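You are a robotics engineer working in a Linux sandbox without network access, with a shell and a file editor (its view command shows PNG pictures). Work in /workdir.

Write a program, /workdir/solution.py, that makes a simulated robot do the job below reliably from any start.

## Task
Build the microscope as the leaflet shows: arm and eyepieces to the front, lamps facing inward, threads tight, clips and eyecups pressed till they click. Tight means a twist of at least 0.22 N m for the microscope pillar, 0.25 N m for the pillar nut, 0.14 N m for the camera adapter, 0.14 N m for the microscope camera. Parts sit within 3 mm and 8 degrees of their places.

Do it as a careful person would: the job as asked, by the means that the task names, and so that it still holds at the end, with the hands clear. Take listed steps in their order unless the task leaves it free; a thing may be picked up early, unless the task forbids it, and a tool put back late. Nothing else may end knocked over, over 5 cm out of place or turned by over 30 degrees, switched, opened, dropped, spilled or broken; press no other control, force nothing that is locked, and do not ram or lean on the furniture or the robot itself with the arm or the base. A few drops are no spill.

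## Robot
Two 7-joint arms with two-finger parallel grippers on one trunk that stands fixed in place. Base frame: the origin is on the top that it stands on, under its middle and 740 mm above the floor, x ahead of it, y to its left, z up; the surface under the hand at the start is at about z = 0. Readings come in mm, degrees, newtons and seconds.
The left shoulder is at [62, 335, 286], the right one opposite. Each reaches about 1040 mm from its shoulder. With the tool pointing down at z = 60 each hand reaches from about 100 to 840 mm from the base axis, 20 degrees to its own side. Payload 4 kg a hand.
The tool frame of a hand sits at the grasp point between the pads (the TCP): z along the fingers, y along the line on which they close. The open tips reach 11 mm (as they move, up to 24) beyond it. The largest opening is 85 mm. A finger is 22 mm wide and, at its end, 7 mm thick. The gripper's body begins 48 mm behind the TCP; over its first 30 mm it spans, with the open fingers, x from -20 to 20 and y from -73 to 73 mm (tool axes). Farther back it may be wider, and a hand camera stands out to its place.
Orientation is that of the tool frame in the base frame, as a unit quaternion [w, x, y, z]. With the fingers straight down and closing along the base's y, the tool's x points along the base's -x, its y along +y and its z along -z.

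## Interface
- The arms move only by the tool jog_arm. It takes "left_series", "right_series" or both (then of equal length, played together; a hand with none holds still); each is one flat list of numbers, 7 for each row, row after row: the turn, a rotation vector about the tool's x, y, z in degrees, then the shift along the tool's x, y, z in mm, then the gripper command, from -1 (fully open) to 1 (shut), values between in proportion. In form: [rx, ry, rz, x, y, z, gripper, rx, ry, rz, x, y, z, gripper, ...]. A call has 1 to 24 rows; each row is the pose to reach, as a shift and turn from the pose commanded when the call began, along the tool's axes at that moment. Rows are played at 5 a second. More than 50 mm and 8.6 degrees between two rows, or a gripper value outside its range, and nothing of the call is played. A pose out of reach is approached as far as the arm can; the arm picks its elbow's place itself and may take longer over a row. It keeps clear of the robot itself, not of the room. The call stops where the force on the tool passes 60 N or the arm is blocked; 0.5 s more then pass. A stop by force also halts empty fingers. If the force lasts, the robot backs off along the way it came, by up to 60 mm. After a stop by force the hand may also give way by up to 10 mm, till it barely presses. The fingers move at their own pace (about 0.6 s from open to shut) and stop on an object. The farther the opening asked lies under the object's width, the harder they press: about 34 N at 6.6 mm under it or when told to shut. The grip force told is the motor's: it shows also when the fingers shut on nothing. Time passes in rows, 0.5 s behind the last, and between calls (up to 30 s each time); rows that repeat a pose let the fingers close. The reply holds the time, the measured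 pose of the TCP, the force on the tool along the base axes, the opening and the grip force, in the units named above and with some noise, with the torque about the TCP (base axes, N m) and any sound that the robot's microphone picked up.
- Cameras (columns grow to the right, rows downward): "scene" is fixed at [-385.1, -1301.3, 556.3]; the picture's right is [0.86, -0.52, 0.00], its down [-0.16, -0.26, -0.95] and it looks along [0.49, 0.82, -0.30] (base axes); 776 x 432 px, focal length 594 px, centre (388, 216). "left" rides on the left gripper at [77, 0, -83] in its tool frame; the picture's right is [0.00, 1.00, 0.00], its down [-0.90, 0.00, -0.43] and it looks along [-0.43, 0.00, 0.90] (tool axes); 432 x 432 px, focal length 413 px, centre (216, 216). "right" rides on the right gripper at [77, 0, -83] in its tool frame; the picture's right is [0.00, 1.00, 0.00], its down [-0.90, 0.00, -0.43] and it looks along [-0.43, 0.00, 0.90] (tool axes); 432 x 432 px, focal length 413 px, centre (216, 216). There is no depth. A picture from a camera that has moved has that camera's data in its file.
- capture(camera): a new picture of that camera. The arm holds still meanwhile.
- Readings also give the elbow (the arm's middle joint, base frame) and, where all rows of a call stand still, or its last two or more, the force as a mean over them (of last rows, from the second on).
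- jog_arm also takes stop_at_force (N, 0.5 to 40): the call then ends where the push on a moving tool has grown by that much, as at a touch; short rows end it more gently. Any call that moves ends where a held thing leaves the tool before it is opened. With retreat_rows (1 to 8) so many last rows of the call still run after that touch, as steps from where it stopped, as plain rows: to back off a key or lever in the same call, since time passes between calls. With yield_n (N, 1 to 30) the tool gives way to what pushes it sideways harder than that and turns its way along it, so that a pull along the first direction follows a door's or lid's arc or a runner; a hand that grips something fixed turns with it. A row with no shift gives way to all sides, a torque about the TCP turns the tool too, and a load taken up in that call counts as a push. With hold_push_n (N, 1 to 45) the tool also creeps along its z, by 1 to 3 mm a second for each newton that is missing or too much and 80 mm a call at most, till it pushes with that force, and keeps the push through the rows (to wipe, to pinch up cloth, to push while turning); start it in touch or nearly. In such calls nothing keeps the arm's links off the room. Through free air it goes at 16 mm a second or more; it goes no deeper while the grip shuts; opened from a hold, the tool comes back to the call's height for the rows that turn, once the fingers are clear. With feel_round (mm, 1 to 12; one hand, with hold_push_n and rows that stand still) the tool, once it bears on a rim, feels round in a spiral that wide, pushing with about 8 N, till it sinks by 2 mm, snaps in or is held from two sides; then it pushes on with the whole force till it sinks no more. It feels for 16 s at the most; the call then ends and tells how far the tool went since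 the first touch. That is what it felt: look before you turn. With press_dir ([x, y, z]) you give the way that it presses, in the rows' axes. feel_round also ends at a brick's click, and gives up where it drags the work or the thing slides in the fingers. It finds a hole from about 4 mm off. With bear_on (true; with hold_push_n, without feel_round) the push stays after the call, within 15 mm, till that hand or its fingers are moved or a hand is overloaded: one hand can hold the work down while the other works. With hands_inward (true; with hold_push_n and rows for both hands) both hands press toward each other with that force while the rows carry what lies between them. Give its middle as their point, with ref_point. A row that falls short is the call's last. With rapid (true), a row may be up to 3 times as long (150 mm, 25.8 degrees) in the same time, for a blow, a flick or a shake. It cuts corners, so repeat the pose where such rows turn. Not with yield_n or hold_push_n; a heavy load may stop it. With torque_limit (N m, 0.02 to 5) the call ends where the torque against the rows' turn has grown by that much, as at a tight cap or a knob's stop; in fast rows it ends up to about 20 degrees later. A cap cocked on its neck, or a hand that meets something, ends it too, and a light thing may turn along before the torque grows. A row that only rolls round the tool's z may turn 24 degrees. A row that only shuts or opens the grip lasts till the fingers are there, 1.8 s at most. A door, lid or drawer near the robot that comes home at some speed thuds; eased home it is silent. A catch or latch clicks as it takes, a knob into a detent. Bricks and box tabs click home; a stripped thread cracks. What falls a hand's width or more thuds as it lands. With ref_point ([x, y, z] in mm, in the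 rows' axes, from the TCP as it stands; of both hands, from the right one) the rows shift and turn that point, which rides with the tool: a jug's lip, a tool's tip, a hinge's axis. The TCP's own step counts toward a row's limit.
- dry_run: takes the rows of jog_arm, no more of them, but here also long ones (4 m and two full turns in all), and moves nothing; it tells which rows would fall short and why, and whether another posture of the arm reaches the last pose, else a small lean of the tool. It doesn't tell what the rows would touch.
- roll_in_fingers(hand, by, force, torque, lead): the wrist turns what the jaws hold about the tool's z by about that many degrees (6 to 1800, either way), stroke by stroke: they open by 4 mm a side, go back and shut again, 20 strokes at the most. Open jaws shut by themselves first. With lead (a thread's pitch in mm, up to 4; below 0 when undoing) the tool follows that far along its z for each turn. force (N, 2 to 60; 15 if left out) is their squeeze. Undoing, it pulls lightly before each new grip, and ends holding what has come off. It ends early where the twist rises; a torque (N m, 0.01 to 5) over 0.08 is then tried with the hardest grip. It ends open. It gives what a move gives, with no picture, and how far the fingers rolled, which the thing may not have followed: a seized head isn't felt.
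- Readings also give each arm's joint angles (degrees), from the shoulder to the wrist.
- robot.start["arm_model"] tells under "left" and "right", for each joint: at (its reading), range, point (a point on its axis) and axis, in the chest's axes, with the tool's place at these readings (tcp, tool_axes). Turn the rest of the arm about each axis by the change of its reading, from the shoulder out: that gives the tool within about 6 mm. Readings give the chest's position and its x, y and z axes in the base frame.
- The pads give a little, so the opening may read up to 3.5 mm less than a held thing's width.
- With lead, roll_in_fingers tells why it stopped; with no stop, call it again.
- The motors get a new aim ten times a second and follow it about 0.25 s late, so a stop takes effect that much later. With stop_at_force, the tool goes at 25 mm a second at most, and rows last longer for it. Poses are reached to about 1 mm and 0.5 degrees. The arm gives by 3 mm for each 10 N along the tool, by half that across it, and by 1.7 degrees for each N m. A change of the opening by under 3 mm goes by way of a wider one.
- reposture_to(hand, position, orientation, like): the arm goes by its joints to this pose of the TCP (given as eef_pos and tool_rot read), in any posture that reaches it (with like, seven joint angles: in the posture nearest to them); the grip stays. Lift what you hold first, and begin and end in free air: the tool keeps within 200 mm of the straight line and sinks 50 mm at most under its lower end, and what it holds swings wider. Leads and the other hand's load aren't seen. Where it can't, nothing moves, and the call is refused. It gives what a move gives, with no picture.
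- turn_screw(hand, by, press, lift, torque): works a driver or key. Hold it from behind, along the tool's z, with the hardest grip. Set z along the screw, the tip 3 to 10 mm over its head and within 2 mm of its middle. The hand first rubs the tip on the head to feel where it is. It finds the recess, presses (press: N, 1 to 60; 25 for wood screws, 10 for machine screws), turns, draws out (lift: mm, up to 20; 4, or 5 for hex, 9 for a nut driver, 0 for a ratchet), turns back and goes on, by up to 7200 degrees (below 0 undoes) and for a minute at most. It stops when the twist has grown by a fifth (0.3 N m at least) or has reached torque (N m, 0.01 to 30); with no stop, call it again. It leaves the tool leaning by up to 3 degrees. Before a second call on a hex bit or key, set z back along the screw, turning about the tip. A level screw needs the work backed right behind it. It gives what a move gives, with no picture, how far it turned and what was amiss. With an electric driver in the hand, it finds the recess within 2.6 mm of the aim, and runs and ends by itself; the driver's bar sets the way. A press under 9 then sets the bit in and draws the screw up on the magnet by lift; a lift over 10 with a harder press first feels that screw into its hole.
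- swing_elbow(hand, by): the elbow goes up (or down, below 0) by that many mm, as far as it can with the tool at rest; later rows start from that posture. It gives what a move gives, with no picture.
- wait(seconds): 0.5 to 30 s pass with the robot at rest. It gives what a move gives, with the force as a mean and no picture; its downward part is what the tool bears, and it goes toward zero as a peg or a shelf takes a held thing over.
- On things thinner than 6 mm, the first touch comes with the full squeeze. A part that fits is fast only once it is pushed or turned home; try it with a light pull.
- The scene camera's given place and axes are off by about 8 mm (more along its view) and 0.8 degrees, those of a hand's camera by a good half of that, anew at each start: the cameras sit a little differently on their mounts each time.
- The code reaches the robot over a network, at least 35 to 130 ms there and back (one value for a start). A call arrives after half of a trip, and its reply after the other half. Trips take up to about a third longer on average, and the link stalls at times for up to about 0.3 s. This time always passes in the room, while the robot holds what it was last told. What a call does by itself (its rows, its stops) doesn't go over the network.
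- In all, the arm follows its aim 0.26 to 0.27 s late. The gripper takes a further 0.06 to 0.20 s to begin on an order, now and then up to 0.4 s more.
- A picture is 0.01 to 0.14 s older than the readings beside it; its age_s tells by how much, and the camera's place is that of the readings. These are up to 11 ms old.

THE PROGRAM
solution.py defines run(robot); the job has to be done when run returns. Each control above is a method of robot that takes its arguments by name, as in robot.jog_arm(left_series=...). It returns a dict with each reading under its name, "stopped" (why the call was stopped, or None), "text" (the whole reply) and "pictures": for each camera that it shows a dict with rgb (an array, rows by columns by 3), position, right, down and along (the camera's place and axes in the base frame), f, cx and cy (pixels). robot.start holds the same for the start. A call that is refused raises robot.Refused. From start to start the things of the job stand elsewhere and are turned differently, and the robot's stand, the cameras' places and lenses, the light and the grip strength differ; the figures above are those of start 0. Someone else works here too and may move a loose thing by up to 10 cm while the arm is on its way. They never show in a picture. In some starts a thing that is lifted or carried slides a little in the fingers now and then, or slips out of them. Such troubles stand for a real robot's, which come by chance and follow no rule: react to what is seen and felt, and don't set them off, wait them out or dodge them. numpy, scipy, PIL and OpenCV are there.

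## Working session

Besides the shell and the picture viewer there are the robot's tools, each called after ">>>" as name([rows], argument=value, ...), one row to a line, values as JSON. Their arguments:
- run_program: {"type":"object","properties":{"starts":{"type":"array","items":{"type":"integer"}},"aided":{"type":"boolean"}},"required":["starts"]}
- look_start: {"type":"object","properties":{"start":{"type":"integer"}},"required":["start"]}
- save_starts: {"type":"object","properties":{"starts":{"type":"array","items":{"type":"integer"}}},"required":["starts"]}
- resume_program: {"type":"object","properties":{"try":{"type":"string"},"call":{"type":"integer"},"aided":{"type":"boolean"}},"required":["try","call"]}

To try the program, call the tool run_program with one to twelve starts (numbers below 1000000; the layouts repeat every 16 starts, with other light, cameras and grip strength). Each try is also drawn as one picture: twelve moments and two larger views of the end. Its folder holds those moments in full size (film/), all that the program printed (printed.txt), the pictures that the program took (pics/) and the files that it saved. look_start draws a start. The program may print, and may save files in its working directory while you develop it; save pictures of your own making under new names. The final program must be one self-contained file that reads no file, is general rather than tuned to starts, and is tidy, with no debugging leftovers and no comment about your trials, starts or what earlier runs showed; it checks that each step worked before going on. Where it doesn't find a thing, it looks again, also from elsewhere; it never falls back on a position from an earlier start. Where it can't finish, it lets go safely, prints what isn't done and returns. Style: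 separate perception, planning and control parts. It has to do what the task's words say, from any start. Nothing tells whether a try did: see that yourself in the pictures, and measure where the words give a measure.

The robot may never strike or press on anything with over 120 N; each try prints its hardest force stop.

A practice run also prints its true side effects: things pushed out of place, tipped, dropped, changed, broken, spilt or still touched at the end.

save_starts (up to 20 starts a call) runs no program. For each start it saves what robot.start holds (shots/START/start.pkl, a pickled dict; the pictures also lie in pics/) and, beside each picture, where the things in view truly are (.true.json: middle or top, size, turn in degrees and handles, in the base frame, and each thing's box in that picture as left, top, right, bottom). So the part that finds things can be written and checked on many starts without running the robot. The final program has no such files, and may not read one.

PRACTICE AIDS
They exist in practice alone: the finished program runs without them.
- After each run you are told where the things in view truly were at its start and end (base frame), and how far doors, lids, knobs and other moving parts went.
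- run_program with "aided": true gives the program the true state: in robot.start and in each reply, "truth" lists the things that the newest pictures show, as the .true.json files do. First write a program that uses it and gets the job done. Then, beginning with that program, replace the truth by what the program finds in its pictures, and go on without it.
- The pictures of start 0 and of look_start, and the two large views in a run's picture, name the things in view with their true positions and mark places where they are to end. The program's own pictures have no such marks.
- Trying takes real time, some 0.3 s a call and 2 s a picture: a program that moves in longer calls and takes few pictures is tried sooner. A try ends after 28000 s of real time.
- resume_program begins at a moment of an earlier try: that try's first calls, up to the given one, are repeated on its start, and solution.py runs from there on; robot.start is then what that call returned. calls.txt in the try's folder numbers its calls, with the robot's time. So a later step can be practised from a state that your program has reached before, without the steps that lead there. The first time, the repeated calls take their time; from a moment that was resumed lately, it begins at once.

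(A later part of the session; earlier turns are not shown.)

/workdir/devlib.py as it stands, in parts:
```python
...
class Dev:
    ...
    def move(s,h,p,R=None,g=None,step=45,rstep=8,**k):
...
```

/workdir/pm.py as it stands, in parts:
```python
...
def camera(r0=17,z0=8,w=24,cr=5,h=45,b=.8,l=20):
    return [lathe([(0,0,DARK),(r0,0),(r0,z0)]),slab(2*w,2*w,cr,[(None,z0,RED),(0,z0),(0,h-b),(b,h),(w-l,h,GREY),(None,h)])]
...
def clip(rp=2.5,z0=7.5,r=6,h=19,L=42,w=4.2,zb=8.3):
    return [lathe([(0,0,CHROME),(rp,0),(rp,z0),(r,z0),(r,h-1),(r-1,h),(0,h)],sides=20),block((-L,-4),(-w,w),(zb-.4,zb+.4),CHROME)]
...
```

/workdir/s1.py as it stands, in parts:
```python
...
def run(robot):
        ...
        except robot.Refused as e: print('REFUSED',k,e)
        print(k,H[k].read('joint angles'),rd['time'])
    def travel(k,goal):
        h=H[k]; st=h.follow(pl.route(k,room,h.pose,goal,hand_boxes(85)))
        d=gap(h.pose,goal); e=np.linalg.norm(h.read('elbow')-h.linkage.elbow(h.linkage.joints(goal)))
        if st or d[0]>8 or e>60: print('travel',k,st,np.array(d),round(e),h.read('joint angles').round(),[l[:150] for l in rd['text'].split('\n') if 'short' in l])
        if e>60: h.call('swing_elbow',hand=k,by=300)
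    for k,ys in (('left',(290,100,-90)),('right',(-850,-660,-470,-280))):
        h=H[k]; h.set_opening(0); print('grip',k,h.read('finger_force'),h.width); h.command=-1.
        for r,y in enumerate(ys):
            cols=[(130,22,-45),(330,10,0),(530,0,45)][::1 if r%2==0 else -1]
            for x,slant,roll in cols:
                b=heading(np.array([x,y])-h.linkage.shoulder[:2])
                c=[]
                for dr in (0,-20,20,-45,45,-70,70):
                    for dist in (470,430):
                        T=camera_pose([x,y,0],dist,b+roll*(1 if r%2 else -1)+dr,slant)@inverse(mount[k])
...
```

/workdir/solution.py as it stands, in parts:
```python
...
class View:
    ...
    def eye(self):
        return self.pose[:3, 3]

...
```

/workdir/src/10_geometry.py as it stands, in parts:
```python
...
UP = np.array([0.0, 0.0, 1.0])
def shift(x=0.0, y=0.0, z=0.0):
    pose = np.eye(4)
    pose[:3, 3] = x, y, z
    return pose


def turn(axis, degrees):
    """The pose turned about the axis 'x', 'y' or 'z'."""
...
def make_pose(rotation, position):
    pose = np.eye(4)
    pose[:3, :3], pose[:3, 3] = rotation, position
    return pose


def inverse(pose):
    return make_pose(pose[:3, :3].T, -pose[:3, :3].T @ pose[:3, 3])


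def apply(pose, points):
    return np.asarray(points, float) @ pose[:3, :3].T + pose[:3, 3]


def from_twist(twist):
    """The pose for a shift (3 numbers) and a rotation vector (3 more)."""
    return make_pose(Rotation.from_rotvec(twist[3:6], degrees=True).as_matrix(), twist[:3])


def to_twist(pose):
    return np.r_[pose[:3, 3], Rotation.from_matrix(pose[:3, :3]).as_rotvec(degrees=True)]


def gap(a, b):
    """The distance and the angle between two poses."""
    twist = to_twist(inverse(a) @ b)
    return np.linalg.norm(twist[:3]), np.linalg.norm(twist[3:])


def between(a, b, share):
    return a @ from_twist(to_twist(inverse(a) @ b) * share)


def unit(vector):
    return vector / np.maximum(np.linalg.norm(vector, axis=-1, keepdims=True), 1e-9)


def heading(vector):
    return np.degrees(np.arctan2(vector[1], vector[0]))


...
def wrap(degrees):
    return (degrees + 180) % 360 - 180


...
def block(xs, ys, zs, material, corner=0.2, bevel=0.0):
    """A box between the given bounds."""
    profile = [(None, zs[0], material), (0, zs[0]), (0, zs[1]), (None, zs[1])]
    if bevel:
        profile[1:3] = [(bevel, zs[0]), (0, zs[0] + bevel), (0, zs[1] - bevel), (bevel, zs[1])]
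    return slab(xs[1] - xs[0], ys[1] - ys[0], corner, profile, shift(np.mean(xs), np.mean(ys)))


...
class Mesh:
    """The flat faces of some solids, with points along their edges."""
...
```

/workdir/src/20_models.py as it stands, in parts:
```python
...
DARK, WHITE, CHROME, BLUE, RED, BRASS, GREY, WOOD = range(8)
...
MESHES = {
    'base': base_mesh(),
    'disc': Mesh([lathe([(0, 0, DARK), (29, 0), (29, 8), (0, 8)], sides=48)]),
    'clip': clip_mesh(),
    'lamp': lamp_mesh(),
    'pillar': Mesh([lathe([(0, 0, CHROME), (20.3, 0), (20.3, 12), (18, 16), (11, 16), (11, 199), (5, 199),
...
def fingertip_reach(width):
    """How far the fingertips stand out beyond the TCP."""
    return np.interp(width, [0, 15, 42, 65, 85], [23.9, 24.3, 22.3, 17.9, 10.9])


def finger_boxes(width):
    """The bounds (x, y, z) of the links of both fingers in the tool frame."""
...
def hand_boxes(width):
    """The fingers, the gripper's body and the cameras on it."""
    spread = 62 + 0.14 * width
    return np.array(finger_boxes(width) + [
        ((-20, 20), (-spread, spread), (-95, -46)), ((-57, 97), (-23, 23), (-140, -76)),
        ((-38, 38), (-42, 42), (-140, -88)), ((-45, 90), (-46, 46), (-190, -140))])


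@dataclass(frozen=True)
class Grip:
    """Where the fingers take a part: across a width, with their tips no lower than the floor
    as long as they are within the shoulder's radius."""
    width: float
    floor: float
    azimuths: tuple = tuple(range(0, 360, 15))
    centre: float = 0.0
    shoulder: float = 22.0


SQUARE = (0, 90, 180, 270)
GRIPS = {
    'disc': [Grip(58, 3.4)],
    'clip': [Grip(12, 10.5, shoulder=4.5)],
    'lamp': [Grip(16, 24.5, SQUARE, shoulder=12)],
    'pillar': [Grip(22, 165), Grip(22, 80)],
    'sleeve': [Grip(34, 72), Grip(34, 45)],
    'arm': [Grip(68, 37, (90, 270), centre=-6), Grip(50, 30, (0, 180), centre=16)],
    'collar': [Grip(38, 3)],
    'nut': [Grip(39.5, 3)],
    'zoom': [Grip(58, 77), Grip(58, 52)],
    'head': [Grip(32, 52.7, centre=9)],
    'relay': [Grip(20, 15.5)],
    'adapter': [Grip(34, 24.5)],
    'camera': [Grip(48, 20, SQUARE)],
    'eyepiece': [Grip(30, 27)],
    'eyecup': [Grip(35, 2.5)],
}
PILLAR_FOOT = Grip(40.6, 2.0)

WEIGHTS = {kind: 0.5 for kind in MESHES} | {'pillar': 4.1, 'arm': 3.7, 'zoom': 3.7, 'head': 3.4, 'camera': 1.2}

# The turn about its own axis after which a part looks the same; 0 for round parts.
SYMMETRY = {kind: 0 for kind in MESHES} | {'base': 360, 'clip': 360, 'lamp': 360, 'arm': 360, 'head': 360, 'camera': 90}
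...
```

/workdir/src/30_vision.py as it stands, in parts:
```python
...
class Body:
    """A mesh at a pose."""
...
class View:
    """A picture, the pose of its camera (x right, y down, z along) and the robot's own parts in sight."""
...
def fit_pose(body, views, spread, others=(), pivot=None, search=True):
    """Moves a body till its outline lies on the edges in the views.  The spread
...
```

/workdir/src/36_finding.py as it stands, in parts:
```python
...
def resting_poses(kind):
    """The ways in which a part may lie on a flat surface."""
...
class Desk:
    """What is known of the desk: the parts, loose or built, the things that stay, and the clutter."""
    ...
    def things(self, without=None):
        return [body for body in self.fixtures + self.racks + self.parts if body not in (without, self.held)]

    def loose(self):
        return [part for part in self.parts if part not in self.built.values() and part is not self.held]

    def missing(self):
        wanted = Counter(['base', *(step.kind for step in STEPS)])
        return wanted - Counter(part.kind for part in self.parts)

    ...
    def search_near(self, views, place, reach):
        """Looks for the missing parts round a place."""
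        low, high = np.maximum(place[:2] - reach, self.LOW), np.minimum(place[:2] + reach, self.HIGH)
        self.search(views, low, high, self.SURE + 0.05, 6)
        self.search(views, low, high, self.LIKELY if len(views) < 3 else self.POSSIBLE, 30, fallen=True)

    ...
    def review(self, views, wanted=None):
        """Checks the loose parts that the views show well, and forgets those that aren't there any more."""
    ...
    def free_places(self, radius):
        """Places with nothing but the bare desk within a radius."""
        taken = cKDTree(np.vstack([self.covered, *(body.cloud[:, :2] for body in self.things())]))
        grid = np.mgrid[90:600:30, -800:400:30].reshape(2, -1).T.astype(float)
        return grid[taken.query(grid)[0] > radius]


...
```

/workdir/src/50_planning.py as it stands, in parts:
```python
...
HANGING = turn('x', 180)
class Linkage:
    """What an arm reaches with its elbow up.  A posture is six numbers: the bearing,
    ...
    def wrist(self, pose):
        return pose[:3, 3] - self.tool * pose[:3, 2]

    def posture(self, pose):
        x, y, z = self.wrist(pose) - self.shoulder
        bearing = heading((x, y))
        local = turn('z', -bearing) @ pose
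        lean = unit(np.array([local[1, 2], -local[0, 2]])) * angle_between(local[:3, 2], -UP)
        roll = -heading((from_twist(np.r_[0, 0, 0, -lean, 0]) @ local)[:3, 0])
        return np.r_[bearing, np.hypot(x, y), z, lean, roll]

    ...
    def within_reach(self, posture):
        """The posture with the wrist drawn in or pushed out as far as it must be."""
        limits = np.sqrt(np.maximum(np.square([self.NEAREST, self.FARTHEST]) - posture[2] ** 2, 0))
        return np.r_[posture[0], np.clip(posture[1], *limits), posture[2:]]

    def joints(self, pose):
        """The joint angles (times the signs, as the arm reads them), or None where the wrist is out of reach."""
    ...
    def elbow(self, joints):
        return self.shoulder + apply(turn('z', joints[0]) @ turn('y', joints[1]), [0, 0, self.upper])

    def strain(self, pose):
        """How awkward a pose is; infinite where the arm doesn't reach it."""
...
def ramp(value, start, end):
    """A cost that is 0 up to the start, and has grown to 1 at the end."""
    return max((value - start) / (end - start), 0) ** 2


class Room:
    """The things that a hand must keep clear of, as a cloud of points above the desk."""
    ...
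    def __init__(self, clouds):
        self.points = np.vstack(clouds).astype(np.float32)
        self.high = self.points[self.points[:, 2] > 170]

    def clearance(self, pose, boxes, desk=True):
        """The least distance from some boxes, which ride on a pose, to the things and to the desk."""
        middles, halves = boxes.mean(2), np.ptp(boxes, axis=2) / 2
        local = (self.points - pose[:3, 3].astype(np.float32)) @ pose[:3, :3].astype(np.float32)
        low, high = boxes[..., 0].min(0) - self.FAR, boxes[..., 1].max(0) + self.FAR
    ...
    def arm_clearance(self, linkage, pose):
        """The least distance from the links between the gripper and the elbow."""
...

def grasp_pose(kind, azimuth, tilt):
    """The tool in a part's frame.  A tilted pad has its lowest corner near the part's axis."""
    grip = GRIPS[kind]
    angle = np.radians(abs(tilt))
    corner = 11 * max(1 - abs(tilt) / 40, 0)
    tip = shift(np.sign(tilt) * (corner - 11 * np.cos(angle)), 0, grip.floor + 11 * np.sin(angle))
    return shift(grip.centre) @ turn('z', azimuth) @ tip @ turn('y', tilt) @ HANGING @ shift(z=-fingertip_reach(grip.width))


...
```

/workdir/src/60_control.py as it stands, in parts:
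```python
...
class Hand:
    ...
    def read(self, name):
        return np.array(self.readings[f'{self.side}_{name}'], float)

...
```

```bash
cd /workdir; python3 - <<'E'
p='src/20_models.py'; s=open(p).read()
a=s.index("@dataclass(frozen=True)\nclass Grip"); b=s.index("WEIGHTS =")
s=s[:a]+'''@dataclass(frozen=True)
class Grip:
    """Where the fingers take a part: across a width, between a floor and a top.
    Beyond the shoulder's radius their corners may dip under the floor."""
    width: float
    floor: float
    top: float
    azimuths: tuple = tuple(range(0, 360, 15))
    centre: float = 0.0
    shoulder: float = 22.0


SQUARE = (0, 90, 180, 270)
GRIPS = {
    'disc': [Grip(58, 3.4, 8)],
    'clip': [Grip(12, 10.3, 18, shoulder=4.2)],
    'lamp': [Grip(16, 24.5, 44.5, SQUARE, shoulder=12)],
    'pillar': [Grip(22, 165, 199), Grip(22, 80, 199)],
    'sleeve': [Grip(34, 72, 104), Grip(34, 45, 104)],
    'arm': [Grip(68, 37, 55, (90, 270), centre=-6), Grip(50, 30, 60, (0, 180), centre=16)],
    'collar': [Grip(38, 3, 20)],
    'nut': [Grip(39.5, 3, 15.6)],
    'zoom': [Grip(58, 77, 100), Grip(58, 52, 100)],
    'head': [Grip(32, 52.7, 65, centre=9)],
    'relay': [Grip(20, 15.5, 26)],
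    'adapter': [Grip(34, 24.5, 38)],
    'camera': [Grip(48, 20, 44, SQUARE)],
    'eyepiece': [Grip(30, 27, 46.6)],
    'eyecup': [Grip(35, 2.5, 17)],
}
PILLAR_FOOT = Grip(40.6, 2, 12)

'''+s[b:]
open(p,'w').write(s)

p='src/50_planning.py'; s=open(p).read()
a=s.index("def grasp_pose")
s=s[:a]+'''def arm_cloud(linkage, pose):
    """Points round the links of an arm that holds its tool at a pose."""
    chain = [linkage.shoulder, linkage.elbow(linkage.joints(pose)), linkage.wrist(pose), pose[:3, 3]]
    spine = np.vstack([np.linspace(a, b, 12) for a, b in zip(chain, chain[1:])])
    return (spine[:, None] + 75 * unit(np.array(list(itertools.product((-1, 0, 1), repeat=3)), float))).reshape(-1, 3)


def swept_back(boxes, distance):
    """The room that some boxes take as they come in along their z."""
    boxes = boxes.copy()
    boxes[:, 2, 0] -= distance
    return boxes


def load_box(mesh, pose):
    """The bounds of a held part in the tool frame."""
    points = apply(pose, mesh.cloud)
    return np.c_[points.min(0), points.max(0)][None]


def camera_pose(target, distance, azimuth, slant):
    """A camera that looks down at a target from one side."""
    return shift(*target) @ turn('z', azimuth) @ turn('y', slant) @ shift(z=distance) @ HANGING @ turn('z', 90)


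STAND_OFF = 80.0      # a hand looks at a part from this far back, and comes in from there
TILTS = (0, 15, -15, 25, -25, 35, -35, 45, -45, 55, -55, 70, -70, 90, -90)


@dataclass
class Grasp:
    """The fingers on a part, tilted from its axis.  The pads reach no more than a depth past that axis."""
    grip: Grip
    azimuth: float
    tilt: float
    depth: float = 22.0

    def __post_init__(self):
        sin, cos = np.sin(np.radians(abs(self.tilt))), np.cos(np.radians(self.tilt))
        corner = 22 * cos - min(max(22 * cos - 11 * max(1 - abs(self.tilt) / 40, 0), 8), self.depth)
        slope = sin / max(cos, 1e-6)
        lowest = self.grip.floor - max(corner - self.grip.shoulder, 0) * slope
        start = lowest + max(corner, 0) * slope
        self.length = min(self.grip.top - start, 38 / max(cos, 1e-6), 22 / max(sin, 1e-6))
        self.contact = np.array([self.grip.centre, 0, start + self.length / 2])
        tip = shift(np.sign(self.tilt) * (corner - 11 * cos), 0, lowest + 11 * sin) @ turn('y', self.tilt) @ HANGING
        self.pose = shift(self.grip.centre) @ turn('z', self.azimuth) @ tip @ shift(z=-fingertip_reach(self.grip.width))

    @property
    def opening(self):
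        return min(self.grip.width + 10, 85)


@dataclass
class Station:
    """A part's pose where it is taken or left, and the way by which it leaves or comes."""
    pose: np.ndarray
    way: np.ndarray


@dataclass
class Transfer:
    """How a hand brings a part to a goal."""
    side: str
    grasp: Grasp
    goal: np.ndarray
    cost: float


class Planner:
    """Chooses grasps, routes and places to look from."""

    def __init__(self, linkages, mounts):
        self.linkages, self.mounts = linkages, mounts
        self.strength = 17.0

    def station_cost(self, side, room, kind, station, grasp):
        """The cost of working at a station with a grasp: coming in open, and moving the part along its way."""
        linkage, tool = self.linkages[side], station.pose @ grasp.pose
        poses = [tool, tool @ shift(z=-STAND_OFF), shift(*station.way) @ tool]
        cost = max(linkage.strain(pose) for pose in poses)
        if cost == np.inf:
            return cost
        opened, shut = hand_boxes(grasp.opening), hand_boxes(grasp.grip.width)
        tips = room.clearance(tool, np.vstack([opened[:2], shut[:2]]))
        rest = room.clearance(tool, swept_back(opened[2:], STAND_OFF)) if tips > 0.5 else 0
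        for share in np.linspace(0, 1, int(np.linalg.norm(station.way) // 30) + 2)[1:]:
            rest = min(rest, room.clearance(shift(*station.way * share) @ tool, shut[2:])) if rest > 2.5 else 0
        links = min(room.arm_clearance(linkage, pose) for pose in poses) if rest > 2.5 else 0
        if links < 10:
            return np.inf
        lever = station.pose[:3, :3] @ (MESHES[kind].mass_centre - grasp.contact)
        twist = abs(np.cross(lever, WEIGHTS[kind] * UP) @ tool[:3, 1]) / (0.27 * self.strength * max(grasp.length, 8))
        return cost + 2 * ramp(rest, 16, 2.5) + ramp(tips, 6, 0) / 2 + ramp(links, 60, 10) + 2 * ramp(twist, 0.2, 0.9)

    def station_costs(self, side, room, kind, station, grasps):
        costs = [(self.station_cost(side, room, kind, station, grasp), grasp) for grasp in grasps]
        return [(cost, grasp) for cost, grasp in costs if cost < np.inf]

    def transfers(self, kind, source, target, rooms, tilts=TILTS):
        """Ways to bring a part from one station to another, the best first."""
        rooms = {side: (room.around(source.pose), room.around(target.pose)) for side, room in rooms.items()}
        symmetry, found = SYMMETRY[kind], []
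        for rank, grip in enumerate(GRIPS[kind]):
            depth = 22.0
            if abs(source.pose[2, 2]) < 0.7:
                height = apply(source.pose, [grip.centre, 0, grip.floor])[2]
                depth = height - apply(source.pose, MESHES[kind].cloud)[:, 2].min() - 0.8
            for tilt in tilts:
                grasps = clear_grasps(kind, grip, tilt, min(round(depth, 1), 22.0))
                fixed = rank / 2 + abs(tilt) / 30 + 2 * ramp(grasps[0].length, min(grip.top - grip.floor, 10), 2.5) if grasps else np.inf
                if fixed > 1 + min((transfer.cost for transfer in found), default=50):
                    continue
                for side, (source_room, target_room) in rooms.items():
                    picks = self.station_costs(side, source_room, kind, source, grasps)
                    places = self.station_costs(side, target_room, kind, target, grasps) if picks else []
                    pairs = [Transfer(side, first, target.pose @ turn('z', second.azimuth - first.azimuth), fixed + a + b)
                             for (a, first), (b, second) in itertools.product(picks, places)
                             if symmetry == 0 or (second.azimuth - first.azimuth) % symmetry == 0]
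                    found += sorted(pairs, key=lambda transfer: transfer.cost)[:20:5]
        return sorted(found, key=lambda transfer: transfer.cost)

    def relays(self, kind, source, target, rooms, places, tilts=TILTS):
        """Ways to stand a part on one of the free places, from where it can be brought to the target."""
        found = []
        for place in places:
            for yaw in range(0, SYMMETRY[kind], 60) or (0,):
                middle = Station(shift(*place) @ turn('z', yaw) @ resting_poses(kind)[0], 40 * UP)
                onward = self.transfers(kind, middle, target, rooms, tilts)
                for transfer in self.transfers(kind, source, middle, rooms)[:2] if onward else ():
                    transfer.cost += onward[0].cost
                    found.append(transfer)
            if len(found) >= 6:
                break
        return sorted(found, key=lambda transfer: transfer.cost)

    def holds(self, kind, pose, grip, tilts, rooms):
        """Ways to take hold of a part that stays where it is, the best first."""
        found = []
        for (side, room), tilt in itertools.product(rooms.items(), tilts):
            costs = self.station_costs(side, room.around(pose), kind, Station(pose, UP), clear_grasps(kind, grip, tilt))
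            found += [Transfer(side, grasp, pose, cost + abs(tilt) / 30) for cost, grasp in costs]
        return sorted(found, key=lambda transfer: transfer.cost)

    def viewpoint(self, side, room, target, distance, slant, roll):
        """The cost and the tool's pose of a look at a target, as near to a roll of the wrist as may be."""
        linkage = self.linkages[side]
        azimuth = heading(target[:2] - linkage.shoulder[:2]) + roll
        options = []
        for extra, share in itertools.product((0, -20, 20, -45, 45, -70, 70), (1, 0.9)):
            tool = camera_pose(target, distance * share, azimuth + extra, slant) @ inverse(self.mounts[side])
            cost = linkage.strain(tool) + abs(extra) / 100 + 2 * (1 - share)
            if cost < np.inf and min(room.clearance(tool, hand_boxes(85)), room.arm_clearance(linkage, tool)) > 20:
                options.append((cost, tool))
        return min(options, key=lambda option: option[0], default=(np.inf, None))

    def route(self, side, room, start, goal, boxes):
        """Poses from the start to the goal that pass over the things in between, or None."""
        linkage = self.linkages[side]
        wanted = min(25, room.clearance(start, boxes) - 2, room.clearance(goal, boxes) - 2)
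        for stations in self.detours(linkage, start, goal):
            poses = [start]
            for a, b in zip(stations, stations[1:]):
                size = np.abs(b - a) * [0.017 * max(a[1], b[1]), 1, 1, 6, 6, 2]
                for share in np.linspace(0, 1, int(np.linalg.norm(size) // 20) + 2)[1:]:
                    poses.append(linkage.pose(linkage.within_reach(a + (b - a) * share)))
            poses[-1] = goal
            if all(room.clearance(pose, boxes) > wanted and room.arm_clearance(linkage, pose) > min(wanted, 10)
                   for pose in poses[1:-1]):
                return poses
        return None

    @staticmethod
    def detours(linkage, start, goal):
        """Chains of postures from one pose to another: straight, then ever higher, also drawn in on the way."""
        first, last = linkage.posture(start), linkage.posture(goal)
        yield [first, last]
        for height in np.arange(max(start[2, 3], goal[2, 3]), 620, 45):
            a, b = (end + np.r_[0, 0, height - pose[2, 3], 0, 0, 0] for end, pose in ((first, start), (last, goal)))
            yield [first, a, b, last]
            for distance in (min(a[1], b[1]), max(a[1], b[1])):
                yield [first, a, np.r_[a[0], distance, a[2:]], np.r_[b[0], distance, b[2:]], b, last]


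@lru_cache(maxsize=None)
def clear_grasps(kind, grip, tilt, depth=22.0):
    """The grasps with a tilt that hold a part, and in which the hand comes in clear of the rest of it."""
    own, grasps = Room([MESHES[kind].cloud]), [Grasp(grip, azimuth, tilt, depth) for azimuth in grip.azimuths]

    def clear(grasp):
        return (own.clearance(grasp.pose, hand_boxes(grip.width)[4:], desk=False) > -1.5
                and own.clearance(grasp.pose, swept_back(hand_boxes(grasp.opening), STAND_OFF), desk=False) > 0.4)

    if grasps[0].length < 2.5:
        return []
    return list(filter(clear, grasps)) if SYMMETRY[kind] else grasps * clear(grasps[0])
'''
s=s.replace('''        self.high = self.points[self.points[:, 2] > 170]
''','''        self.high = self.points[self.points[:, 2] > 170]

    def around(self, pose, radius=330):
        """The part of the room that matters for work at a pose."""
        return Room([self.points[(np.linalg.norm(self.points[:, :2] - pose[:2, 3], axis=1) < radius) | (self.points[:, 2] > 170)]])
''')
open(p,'w').write(s)
E
sleep 400; cat tmp/o1 tmp/o2
```

```text
(no output)
```

```bash
cd /workdir; cat > src/60_control.py <<'E'


# ======================================================================
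# Control
# ======================================================================

class Trouble(Exception):
    """Something didn't go as planned."""


def paced(poses, stride, swing):
    """Poses along a path, one for each row, that start and end gently."""
    costs = [max(distance / stride, angle / swing) for distance, angle in map(gap, poses, poses[1:])]
    marks = np.r_[0, np.cumsum(costs)] + 1e-9 * np.arange(len(poses))
    count = int(np.ceil(marks[-1] + (1.2 if marks[-1] > 1 else 0)))
    paces = np.minimum(np.minimum(np.arange(count), np.arange(count)[::-1]) * 0.6 + 0.4, 1)
    places = np.interp(np.cumsum(paces) / paces.sum() * marks[-1], marks, np.arange(len(poses)))
    return [between(poses[i], poses[i + 1], place - i) for place in places for i in [min(int(place), len(poses) - 2)]]


class Hand:
    """An arm with its gripper and its camera."""

    STIFFNESS = 6.7     # N for each mm across the tool

    def __init__(self, robot, readings, side):
        self.robot, self.readings, self.side = robot, readings, side
        self.linkage = Linkage(robot.start, side)
        self.mount = inverse(self.pose) @ View(robot.start['pictures'][side], side).told
        self.mount_error = np.eye(4)
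        self.command = -1.0
        self.heard = ''

    def read(self, name):
        return np.array(self.readings[f'{self.side}_{name}'], float)

    @property
    def pose(self):
        return make_pose(Rotation.from_quat(np.roll(self.read('tool_rot'), -1)).as_matrix(), self.read('eef_pos'))

    @property
    def width(self):
        return float(self.read('width'))

    @property
    def roll(self):
        return self.read('joint angles')[6] * self.linkage.signs[6]

    def call(self, control, **arguments):
        reply = getattr(self.robot, control)(**arguments)
        self.readings.update(reply)
        self.heard += str(reply.get('sound') or reply.get('heard') or '')
        return reply

    def series(self, moves):
        return {f'{self.side}_series': [float(value) for move in moves for value in (*np.roll(to_twist(move), 3), self.command)]}

    def play(self, poses, **options):
        """Plays a row for each pose; returns why the rows were stopped, or None."""
        origin = self.pose
        for first in range(0, len(poses), 23):
            chunk = poses[first:first + 23]
            stopped = self.call('jog_arm', **self.series(inverse(origin) @ chunk), **options)['stopped']
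            if stopped:
                return stopped
            origin = chunk[-1]
        return None

    def reaches(self, poses):
        """Whether the arm could go through some poses."""
        try:
            return 'fall short' not in self.robot.dry_run(**self.series(inverse(self.pose) @ poses))['text']
        except self.robot.Refused:
            return False

    def follow(self, poses, stride=46.0, **options):
        return self.play(paced(poses, stride, 8.0), **options)

    def glide(self, goal, stride=46.0, **options):
        return self.follow([self.pose, goal], stride, **options)

    def slide(self, vector, stride=46.0, **options):
        """Moves by a vector given in the base frame."""
        return self.glide(shift(*vector) @ self.pose, stride, **options)

    def twist(self, centre, degrees, pace, sink=0.0, **options):
        """Turns clockwise about the upright line through a point, and sinks meanwhile."""
        shares = np.linspace(0, 1, int(np.ceil(abs(degrees) / pace)) + 1)[1:]
        return self.play([shift(*centre[:2], -sink * share) @ turn('z', -degrees * share) @ shift(*-centre[:2]) @ self.pose
                          for share in shares], **options)

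    def press(self, direction, force):
        self.play([self.pose] * 4, hold_push_n=force, press_dir=(direction @ self.pose[:3, :3]).tolist())

    def rest(self):
        """Waits a moment, and returns the mean force on the tool."""
        self.call('wait', seconds=0.5)
        return self.read('mean force')

    def torque_about(self, centre):
        """The mean torque on the tool about the upright line through a point."""
        return np.mean([np.cross(self.pose[:3, 3] - centre, self.rest())[2] / 1000 + self.read('torque')[2] for _ in range(3)])

    def settle(self, goal, tolerance=0.4):
        """Trims the pose till it is at the goal."""
        self.rest()
        for _ in range(4):
            distance, angle = gap(self.pose, goal)
            if distance < tolerance and angle < 0.3:
                break
            self.glide(goal)

    def aim_fingers(self, width):
        """Sets the opening that the fingers take during the next move."""
        self.command = float(np.clip(1 - width / 42.5, -1, 1))

    def set_opening(self, width):
        self.aim_fingers(width)
        self.play([self.pose] * 2)
        for _ in range(4):
            before = self.width
            self.rest()
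            if abs(self.width - before) < 0.7:
                break

    def look(self, load=()):
        for _ in range(4):
            before = self.pose
            self.rest()
            if gap(before, self.pose)[0] < 0.5:
                break
        picture = self.robot.capture(camera=self.side)['pictures'][self.side]
        fingers = Body(Mesh([block(*box, DARK) for box in finger_boxes(self.width)]), self.pose)
        return View(picture, self.side, self.mount_error, [fingers, *load])

    def reposture(self, goal):
        rotation = np.roll(Rotation.from_matrix(goal[:3, :3]).as_quat(), 1)
        self.call('reposture_to', hand=self.side, position=goal[:3, 3].tolist(), orientation=rotation.tolist(),
                  like=(self.linkage.joints(goal) * self.linkage.signs).tolist())

    def raise_elbow(self):
        """Brings the elbow back up if it has swung aside."""
        joints = self.linkage.joints(self.pose)
        if joints is not None and np.linalg.norm(self.read('elbow') - self.linkage.elbow(joints)) > 60:
            self.call('swing_elbow', hand=self.side, by=300)
E
cat tmp/o1 tmp/o2
```

```text
(no output)
```

```bash
cd /workdir; cat > src/62_crew.py <<'E'


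class Crew:
    """Both arms at the desk.  One moves and looks while the other waits out of its way."""

    PARKS = {'left': (35, 330, 400, 0, 0, 0), 'right': (-80, 400, 380, 0, 0, 0)}

    def __init__(self, robot):
        readings = dict(robot.start)
        self.hands = {side: Hand(robot, readings, side) for side in self.PARKS}
        self.parks = {side: hand.linkage.pose(self.PARKS[side]) for side, hand in self.hands.items()}
        self.desk = Desk([hand.linkage.shoulder for hand in self.hands.values()])
        self.planner = Planner({side: hand.linkage for side, hand in self.hands.items()},
                               {side: hand.mount for side, hand in self.hands.items()})

    def other(self, hand):
        return self.hands['left' if hand.side == 'right' else 'right']

    def room(self, side, without=None, clutter=True):
        """What an arm must keep clear of."""
        other = self.other(self.hands[side])
        return Room([arm_cloud(other.linkage, self.parks[other.side]), self.desk.back_wall(),
                     self.desk.clutter[:None if clutter else 0], *(body.cloud for body in self.desk.things(without))])

    def rooms(self, without=None, clutter=True):
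        return {side: self.room(side, without, clutter) for side in self.hands}

    def route(self, hand, start, goal, load=(), without=None):
        boxes = np.vstack([hand_boxes(hand.width), *load])
        for clutter in (True, False):
            path = self.planner.route(hand.side, self.room(hand.side, without, clutter), start, goal, boxes)
            if path:
                return path
        raise Trouble('there is no clear way for the arm')

    def travel(self, hand, goal, load=()):
        """Takes a hand to a pose, over the things in between."""
        if goal is not self.parks[hand.side]:
            self.park(self.other(hand))
        for _ in range(2):
            stopped = hand.follow(self.route(hand, hand.pose, goal, load))
            if stopped:
                raise Trouble(f'the {hand.side} arm was stopped: {stopped}')
            hand.raise_elbow()
            distance, angle = gap(hand.pose, goal)
            if distance < 8 and angle < 4:
                return
            log('short', hand.side, distance, angle, hand.read('joint angles'), hand.readings['text'][-300:])  #DEV
        raise Trouble(f'the {hand.side} arm fell short of its goal')

    def park(self, hand):
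        if gap(hand.pose, self.parks[hand.side])[0] > 20:
            self.travel(hand, self.parks[hand.side])

    def get_ready(self):
        """Brings both arms to their waiting places with the elbows up, and notes how hard they grip."""
        for hand in self.hands.values():
            hand.slide((390 - hand.pose[2, 3]) * UP)
        forces = []
        for side in ('right', 'left'):
            hand = self.hands[side]
            try:
                hand.reposture(self.parks[side])
            except hand.robot.Refused:
                self.park(hand)
            hand.set_opening(0)
            forces.append(float(hand.read('finger_force')))
            hand.aim_fingers(85)
        self.planner.strength = min(forces)
        log('strength', forces)  #DEV

    def look_at(self, target, distance, slant, roll, sides=None):
        """A view of a target in a list, which is empty if no arm can take it."""
        target = np.array(target, float)
        options = [(*self.planner.viewpoint(side, self.room(side), target, distance, slant, roll), side)
                   for side in sides or self.hands]
        cost, pose, side = min(options, key=lambda option: option[0])
        if cost > 3:
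            log('no viewpoint', target, distance, slant, roll, cost)  #DEV
            return []
        self.hands[side].aim_fingers(85)
        try:
            self.travel(self.hands[side], pose)
        except Trouble as trouble:
            print(f'A look is left out: {trouble}.')
            return []
        return [self.hands[side].look()]

    def survey(self, offset=0):
        """Views of the whole desk, row by row, and of its front edge."""
        views = []
        for side, rows, edge in (('left', (290, 100, -90), [(50, -150)]),
                                 ('right', (-850, -660, -470, -280), [(50, 150), (0, -560)])):
            for number, y in enumerate(rows):
                way = 1 if number % 2 else -1
                for x, slant, roll in [(130, 22, -45), (330, 10, 0), (530, 0, 45)][::-way]:
                    views += self.look_at((x + offset / 3, y - offset, 0), 470, slant, roll * way, [side])
            for x, y in edge:
                views += self.look_at((x, y + offset / 3, 0), 470, 0, offset / 2, [side])
        return views

    def calibrate(self, views):
        errors = calibrate(views, {side: hand.mount_error for side, hand in self.hands.items()})
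        for side, hand in self.hands.items():
            hand.mount_error = errors[side]
            log('mount', side, to_twist(errors[side]))  #DEV

    def take_stock(self):
        """Finds the parts, and finds from close looks at the bare desk how the cameras sit."""
        views = self.survey()
        self.calibrate(views)
        self.desk.take_stock(views)
        log_parts(self.desk, views)  #DEV
        if self.desk.missing():
            views += self.survey(offset=80)
            self.calibrate(views)
            self.desk.take_stock(views)
            log_parts(self.desk, views)  #DEV
        for side in ('right', 'left'):
            for place in self.bare_places(side)[:4]:
                close = [view for roll in (-70, 0, 70) for view in self.look_at(place, 190, 25.5, roll, [side])]
                views += close
                if len(close) == 3:
                    break
        self.calibrate(views)

    def bare_places(self, side):
        """Free places of the desk, first those that an arm reaches with ease."""
        shoulder = self.hands[side].linkage.shoulder
        places = [np.r_[place, 0] for radius in (90, 60) for place in sorted(
            self.desk.free_places(radius), key=lambda place: abs(np.linalg.norm(place - shoulder[:2]) - 450))]
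        room = self.room(side)
        return list(itertools.islice((place for place in places if all(
            self.planner.viewpoint(side, room, place, 190, 25.5, roll)[0] < 1 for roll in (-70, 0, 70))), 4))

    def look_round(self, place, distance):
        """Views of a place from three sides."""
        target = np.r_[place[:2], 0]
        for slant in (20, 5, 35):
            views = [view for roll in (-70, 0, 70) for view in self.look_at(target, distance, slant, roll)]
            if len(views) > 1:
                break
        return views

    def find_missing(self):
        """Looks for the missing parts: round where they were last, then all over the desk."""
        desk = self.desk
        while desk.lost:
            place = desk.lost.pop()
            if desk.missing():
                views = self.look_round(place, 430)
                desk.review(views)
                desk.search_near(views, place, 220)
                log_parts(desk, views)  #DEV
        if desk.missing():
            views = self.survey(offset=40)
            desk.review(views)
            desk.take_stock(views)
            desk.lost.clear()
            log_parts(desk, views)  #DEV

    def inspect(self, part):
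        """Takes a close look at a part that lies askew or was poorly seen, and finds it anew."""
        views = self.look_round(part.middle, 260) or self.look_round(part.middle, 380)
        if len(views) > 1:
            self.desk.forget(part)
            self.desk.search_near(views, part.middle, 40 + part.mesh.radius)
            log_parts(self.desk, views, part.kind)  #DEV
            if self.desk.missing()[part.kind]:
                self.desk.mistakes.append(part)
                raise Trouble(f'the {part.kind} is not where it seemed to be')
            self.desk.lost.pop()
            part = [other for other in self.desk.parts if other.kind == part.kind][-1]
        return part
E
cat > src/64_fitter.py <<'E'


@dataclass
class Hold:
    """A part in a hand: its pose in the tool frame, and that pose as the hand's camera saw it last."""
    hand: Hand
    part: Part
    grasp: Grasp
    load: np.ndarray
    seen: np.ndarray = None

    @property
    def body(self):
        return Body(self.part.mesh, self.hand.pose @ self.load)

    @property
    def firm(self):
        return abs(self.hand.width - self.grasp.grip.width) < 4.5

    def tool_for(self, pose):
        return pose @ inverse(self.load)

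    def height_over(self, goal):
        return (inverse(goal) @ self.body.pose)[2, 3]


class Fitter:
    """Takes parts, carries them and sets them in their places."""

    SLOW, BRISK = 1.2, 5.0      # mm for each row, where a touch is and isn't expected
    PROBES = [(0, 0), *(radius * np.array([np.cos(angle), np.sin(angle)])
                        for radius, count in ((1.1, 6), (2.2, 12)) for angle in np.arange(count) * 2 * np.pi / count)]

    def __init__(self, crew):
        self.crew, self.desk, self.planner = crew, crew.desk, crew.planner
        self.hold = None
        self.tare = np.zeros(3)

    def first_workable(self, transfers, part, target=None):
        """The first of some transfers for which there are routes that the arm can follow."""
        for transfer in transfers[:10]:
            hand, grasp = self.crew.hands[transfer.side], transfer.grasp.pose
            self.crew.park(self.crew.other(hand))
            tool = part.pose @ grasp
            try:
                poses = [*spaced(self.crew.route(hand, hand.pose, tool @ shift(z=-STAND_OFF)), 9), tool]
                if target:
                    way = self.crew.route(hand, shift(z=40) @ tool, shift(*target.way) @ transfer.goal @ grasp, without=part)
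                    poses += [*spaced(way, 9), transfer.goal @ grasp]
            except Trouble:
                continue
            if hand.reaches(poses):
                log('plan', part.kind, transfer.side, transfer.grasp.tilt, transfer.grasp.azimuth, 'cost', transfer.cost)  #DEV
                return transfer
            log('not reached', transfer.side, transfer.grasp.tilt, transfer.grasp.azimuth, hand.robot.last_text)  #DEV
        return None

    def plan(self, part, target, tilts):
        """A transfer of a part, and whether it goes straight to the target or to a place in between."""
        source = Station(part.pose, 40 * UP)
        for clutter in (True, False):
            rooms = self.crew.rooms(part, clutter)
            direct = self.planner.transfers(part.kind, source, target, rooms, tilts)
            transfer = self.first_workable([option for option in direct if option.cost < 6], part, target)
            if transfer:
                return transfer, True
            places = self.desk.places_between(part, target.pose)
            relays = self.planner.relays(part.kind, source, target, rooms, places, tilts)
            if direct and relays and direct[0].cost < relays[0].cost + 2:
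                relays = []
            for transfers, station in ((relays, source), (direct, target)):
                transfer = self.first_workable(transfers, part, station)
                if transfer:
                    return transfer, transfers is direct
        raise Trouble(f'no hand can bring the {part.kind} to its place')

    def fetch(self, kind, target, tilts):
        """Takes a loose part of a kind so that it can be brought to the target; returns the pose to give it."""
        for _ in range(3):
            part = min((part for part in self.desk.loose() if part.kind == kind), default=None,
                       key=lambda part: (part.lean > 8, np.linalg.norm(part.middle - target.pose[:3, 3])))
            if part is None:
                raise Trouble(f'the {kind} is not to be seen')
            if part.lean > 8 or part.quality < Desk.LIKELY:
                part = self.crew.inspect(part)
            transfer, direct = self.plan(part, target, tilts)
            self.take(part, transfer)
            if direct:
                return transfer.goal
            self.put_down(transfer.goal)
        raise Trouble(f'the {kind} could not be handed on')

    def take(self, part, transfer):
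        """Looks at a part once more, grips it and lifts it."""
        hand, grasp, expected = self.crew.hands[transfer.side], transfer.grasp, part.pose
        hand.aim_fingers(85)
        self.crew.travel(hand, part.pose @ grasp.pose @ shift(z=-STAND_OFF))
        view = hand.look()
        self.desk.review([view], part)
        log('seen', part.kind, to_twist(inverse(expected) @ part.pose), part.quality, keep=(part, view))  #DEV
        if self.desk.lost or gap(expected, part.pose)[0] > 5:
            raise Trouble('a part has been moved')
        self.grip(hand, part, grasp)
        self.desk.held = part
        self.check_hold(hand.look())
        if hand.slide(40 * UP, self.BRISK, stop_at_force=WEIGHTS[part.kind] + 7):
            raise Trouble(f'the {part.kind} did not come up freely')
        self.require_hold()

    def grip(self, hand, part, grasp):
        """Comes in from the stand-off, ready to stop at a touch, and shuts the fingers on a part."""
        tool = part.pose @ grasp.pose
        nearest = max(apply(inverse(grasp.pose), part.mesh.cloud)[:, 2].min(), -40)
        before = tool @ shift(z=nearest - 29)
        hand.aim_fingers(grasp.opening)
        hand.glide(before, 20)
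        hand.settle(before, 0.8)
        self.hold = Hold(hand, part, grasp, inverse(grasp.pose))
        if hand.glide(tool, self.BRISK, stop_at_force=6) and gap(hand.pose, tool)[0] > 2.5:
            raise Trouble(f'the fingers met something on the way to the {part.kind}')
        hand.settle(tool)
        hand.set_opening(0)
        log('grip', hand.width, hand.read('finger_force'), hand.read('mean force'), to_twist(inverse(tool) @ hand.pose))  #DEV
        if not self.hold.firm:
            raise Trouble(f'the fingers missed the {part.kind}')
        centred = to_twist(inverse(hand.pose) @ tool) * [1, 0, 1, 0, 1, 0]
        self.hold.load = from_twist(centred) @ inverse(grasp.pose)

    def require_hold(self):
        if not self.hold.firm:
            raise Trouble(f'the {self.hold.part.kind} has slipped out of the fingers')

    def check_hold(self, view):
        """Notes from a view of the hand whether the part has slid in the fingers."""
        self.require_hold()
        hold, tool = self.hold, self.hold.hand.pose
        pivot = tool @ shift(*apply(hold.load, hold.grasp.contact))
        body = Body(hold.part.mesh, tool @ (hold.load if hold.seen is None else hold.seen))
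        spin = 4 if hold.part.kind in ('clip', 'head') else 0
        same = fit_pose(body, [view], [0.7, 0.4, 0.7, 0.4, 0.8, 0.4], pivot=pivot, search=False)
        if hold.seen is None:
            hold.seen = inverse(tool) @ same.pose
            log('in hand', to_twist(inverse(pivot) @ same.pose @ inverse(body.pose) @ pivot), same.support, keep=(Body(body.mesh, same.pose), view))  #DEV
            return
        slid = fit_pose(body, [view], [4, 0.3, 4, 0.3, 6, spin], pivot=pivot)
        best = slid if slid.support > same.support + 0.06 else same
        change = best.pose @ inverse(body.pose)
        distance, angle = gap(pivot, change @ pivot)
        log('in hand', to_twist(inverse(pivot) @ change @ pivot), same.support, slid.support, keep=(Body(body.mesh, best.pose), view))  #DEV
        if distance > 1.2 or angle > 1.5:
            print(f'The {hold.part.kind} has slid in the fingers by {distance:.0f} mm and {angle:.0f} degrees.')
            hold.load, hold.seen = inverse(tool) @ change @ tool @ hold.load, inverse(tool) @ best.pose

    def carry(self, pose):
        """Brings the held part to a pose, and returns a view from there."""
        hold = self.hold
        self.crew.travel(hold.hand, hold.tool_for(pose), [load_box(hold.part.mesh, hold.load)])
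        view = hold.hand.look()
        self.check_hold(view)
        view.own_parts.append(hold.body)
        return view

    def hover(self, pose):
        """Brings the held part exactly to a pose nearby."""
        hand, tool = self.hold.hand, self.hold.tool_for(pose)
        if hand.glide(tool, 12):
            raise Trouble(f'the {self.hold.part.kind} was stopped on its way')
        hand.settle(tool)

    def lower(self, goal, height, stride):
        """Lowers the held part along the goal's axis to a height over it; returns whether it met something."""
        hold = self.hold
        met = hold.hand.slide(goal[:3, 2] * (height - hold.height_over(goal)), stride, stop_at_force=3.5)
        self.require_hold()
        log('  lower', height, bool(met), to_twist(inverse(goal) @ hold.body.pose), hold.hand.heard)  #DEV
        return bool(met)

    def give_way(self, goal):
        """Moves along with what pushes the held part sideways; returns whether there was such a push."""
        hand, axis = self.hold.hand, goal[:3, 2]
        force = hand.rest() - self.tare
        sideways = force - axis * (force @ axis)
        log('  force', force @ goal[:3, :3], 'at', to_twist(inverse(goal) @ self.hold.body.pose), hand.heard)  #DEV
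        if np.linalg.norm(sideways) < 1.8:
            return False
        hand.slide(sideways / hand.STIFFNESS + 0.2 * unit(sideways))
        return True

    def enter(self, goal, mouth, rest):
        """Feels for the opening at a height over the goal, till the held part is in it."""
        hold, margin, highest = self.hold, min(2.5, 0.55 * (mouth - rest)), -np.inf
        for offset in self.PROBES:
            self.hover(goal @ shift(*offset, mouth + 3))
            self.tare = hold.hand.rest()
            for _ in range(3):
                if not self.lower(goal, max(mouth - 5, rest - 2.5), self.SLOW):
                    return
                highest = max(highest, hold.height_over(goal))
                if hold.height_over(goal) < max(mouth, highest) - margin:
                    return
                hold.hand.press(-goal[:3, 2], 5)
                if not self.give_way(goal) and hold.height_over(goal) > max(mouth, highest) - margin:
                    break
            hold.hand.slide(goal[:3, 2] * (mouth + 3 - hold.height_over(goal)))
        raise Trouble(f'the {hold.part.kind} does not find its opening')

    def seat(self, goal, rest):
        """Lowers the held part down its guide till it bears at a height over the goal."""
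        hold, jams = self.hold, 0
        while jams < 8:
            self.give_way(goal)
            height = hold.height_over(goal)
            if height < rest - 6:
                break
            near_seat = height < rest + 6
            if self.lower(goal, *((min(height, rest) - 3, self.SLOW) if near_seat else (max(height - 45, rest + 4), self.BRISK))):
                hold.hand.press(-goal[:3, 2], 4 + jams)
                if not self.give_way(goal) and hold.height_over(goal) < rest + 2.5:
                    return
                jams += 1
        raise Trouble(f'the {hold.part.kind} does not come to its seat')

    def click(self, goal):
        """Presses the held part ever harder till it clicks."""
        hand = self.hold.hand
        for force in (6, 8, 10, 12, 15, 18):
            if 'snap' in hand.heard or 'click' in hand.heard:
                return
            hand.press(-goal[:3, 2], force)
            self.give_way(goal)
        raise Trouble(f'the {self.hold.part.kind} does not click')

    def let_go(self):
        """Eases off, opens the fingers and draws back; returns a view from there."""
        hand, opening = self.hold.hand, self.hold.grasp.opening
        push = (hand.rest() - self.tare) @ -hand.pose[:3, 2]
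        if push > 3:
            hand.glide(hand.pose @ shift(z=-0.3 * (push - 2)))
        hand.set_opening(max(opening, hand.width))
        self.hold = self.desk.held = None
        hand.glide(hand.pose @ shift(z=-STAND_OFF), 20)
        hand.set_opening(85)
        return hand.look()

    def put_down(self, pose):
        """Stands the held part on the desk."""
        hold = self.hold
        self.carry(shift(z=35) @ pose)
        self.hover(shift(z=5) @ pose)
        self.tare = hold.hand.rest()
        hold.hand.slide(-12 * UP, self.SLOW, stop_at_force=3)
        hold.part.pose = pose
        self.desk.review([self.let_go()], hold.part)

    def regrip(self, centre, height, back):
        """Opens the fingers, turns back about a thread and grips again at a height."""
        hand, grasp = self.hold.hand, self.hold.grasp
        hand.slide(0.3 * max(hand.read('ft_force')[2] - self.tare[2], 0) * UP)
        hand.set_opening(85 if SYMMETRY[self.hold.part.kind] else grasp.opening)
        hand.twist(centre, -back, 12)
        hand.settle(make_pose(hand.pose[:3, :3], [*centre[:2], height]))
        hand.set_opening(0)
        self.require_hold()

    def tighten(self, centre, torque, push=0):
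        """Turns on slowly till the twist has reached a torque or grows no more; returns the twist reached."""
        hand = self.hold.hand
        stopped = hand.twist(centre, 21, 1.5, torque_limit=torque, **({'hold_push_n': push} if push else {}))
        reached = hand.torque_about(centre)
        log('  tighten', bool(stopped), reached, hand.read('mean force'), hand.pose[:3, 3] - centre, hand.heard)  #DEV
        return torque if stopped else reached

    def screw(self, thread):
        """Runs the held part down its thread and tightens it; returns the twist reached."""
        hand = self.hold.hand
        centre, top, turned = self.hold.body.pose[:3, 3], hand.pose[2, 3], 0.0
        while turned < 360 * (thread.start / thread.pitch + 2):
            before = hand.pose
            stopped = hand.twist(centre, max(90 - hand.roll, 8), 8, torque_limit=0.1, hold_push_n=thread.push)
            turned += wrap(heading(before[:3, 0]) - heading(hand.pose[:3, 0]) - 90) + 90
            log('  stroke', round(turned), bool(stopped), hand.pose[2, 3] - top, hand.read('ft_force'), hand.read('torque'), hand.pose[:2, 3] - centre[:2], hand.heard)  #DEV
            height = top - min(turned / 360 * thread.pitch, thread.start)
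            centre[:2] += 0.5 * (hand.read('ft_force') - self.tare)[:2] / hand.STIFFNESS
            self.regrip(centre, height, 90 * round((hand.roll + (0 if stopped else 90)) / 90))
            centre[:2] += 0.5 * (hand.read('mean force') - self.tare)[:2] / hand.STIFFNESS
            if stopped:
                reached = self.tighten(centre, thread.wanted, thread.last_push)
                if reached > 0.09:
                    return reached
                turned += 21
        raise Trouble(f'the {self.hold.part.kind} does not get tight')


def spaced(poses, count):
    return [poses[i] for i in np.unique(np.linspace(0, len(poses) - 1, count).astype(int))]
E
cat tmp/o1 tmp/o2
```

```text
(no output)
```

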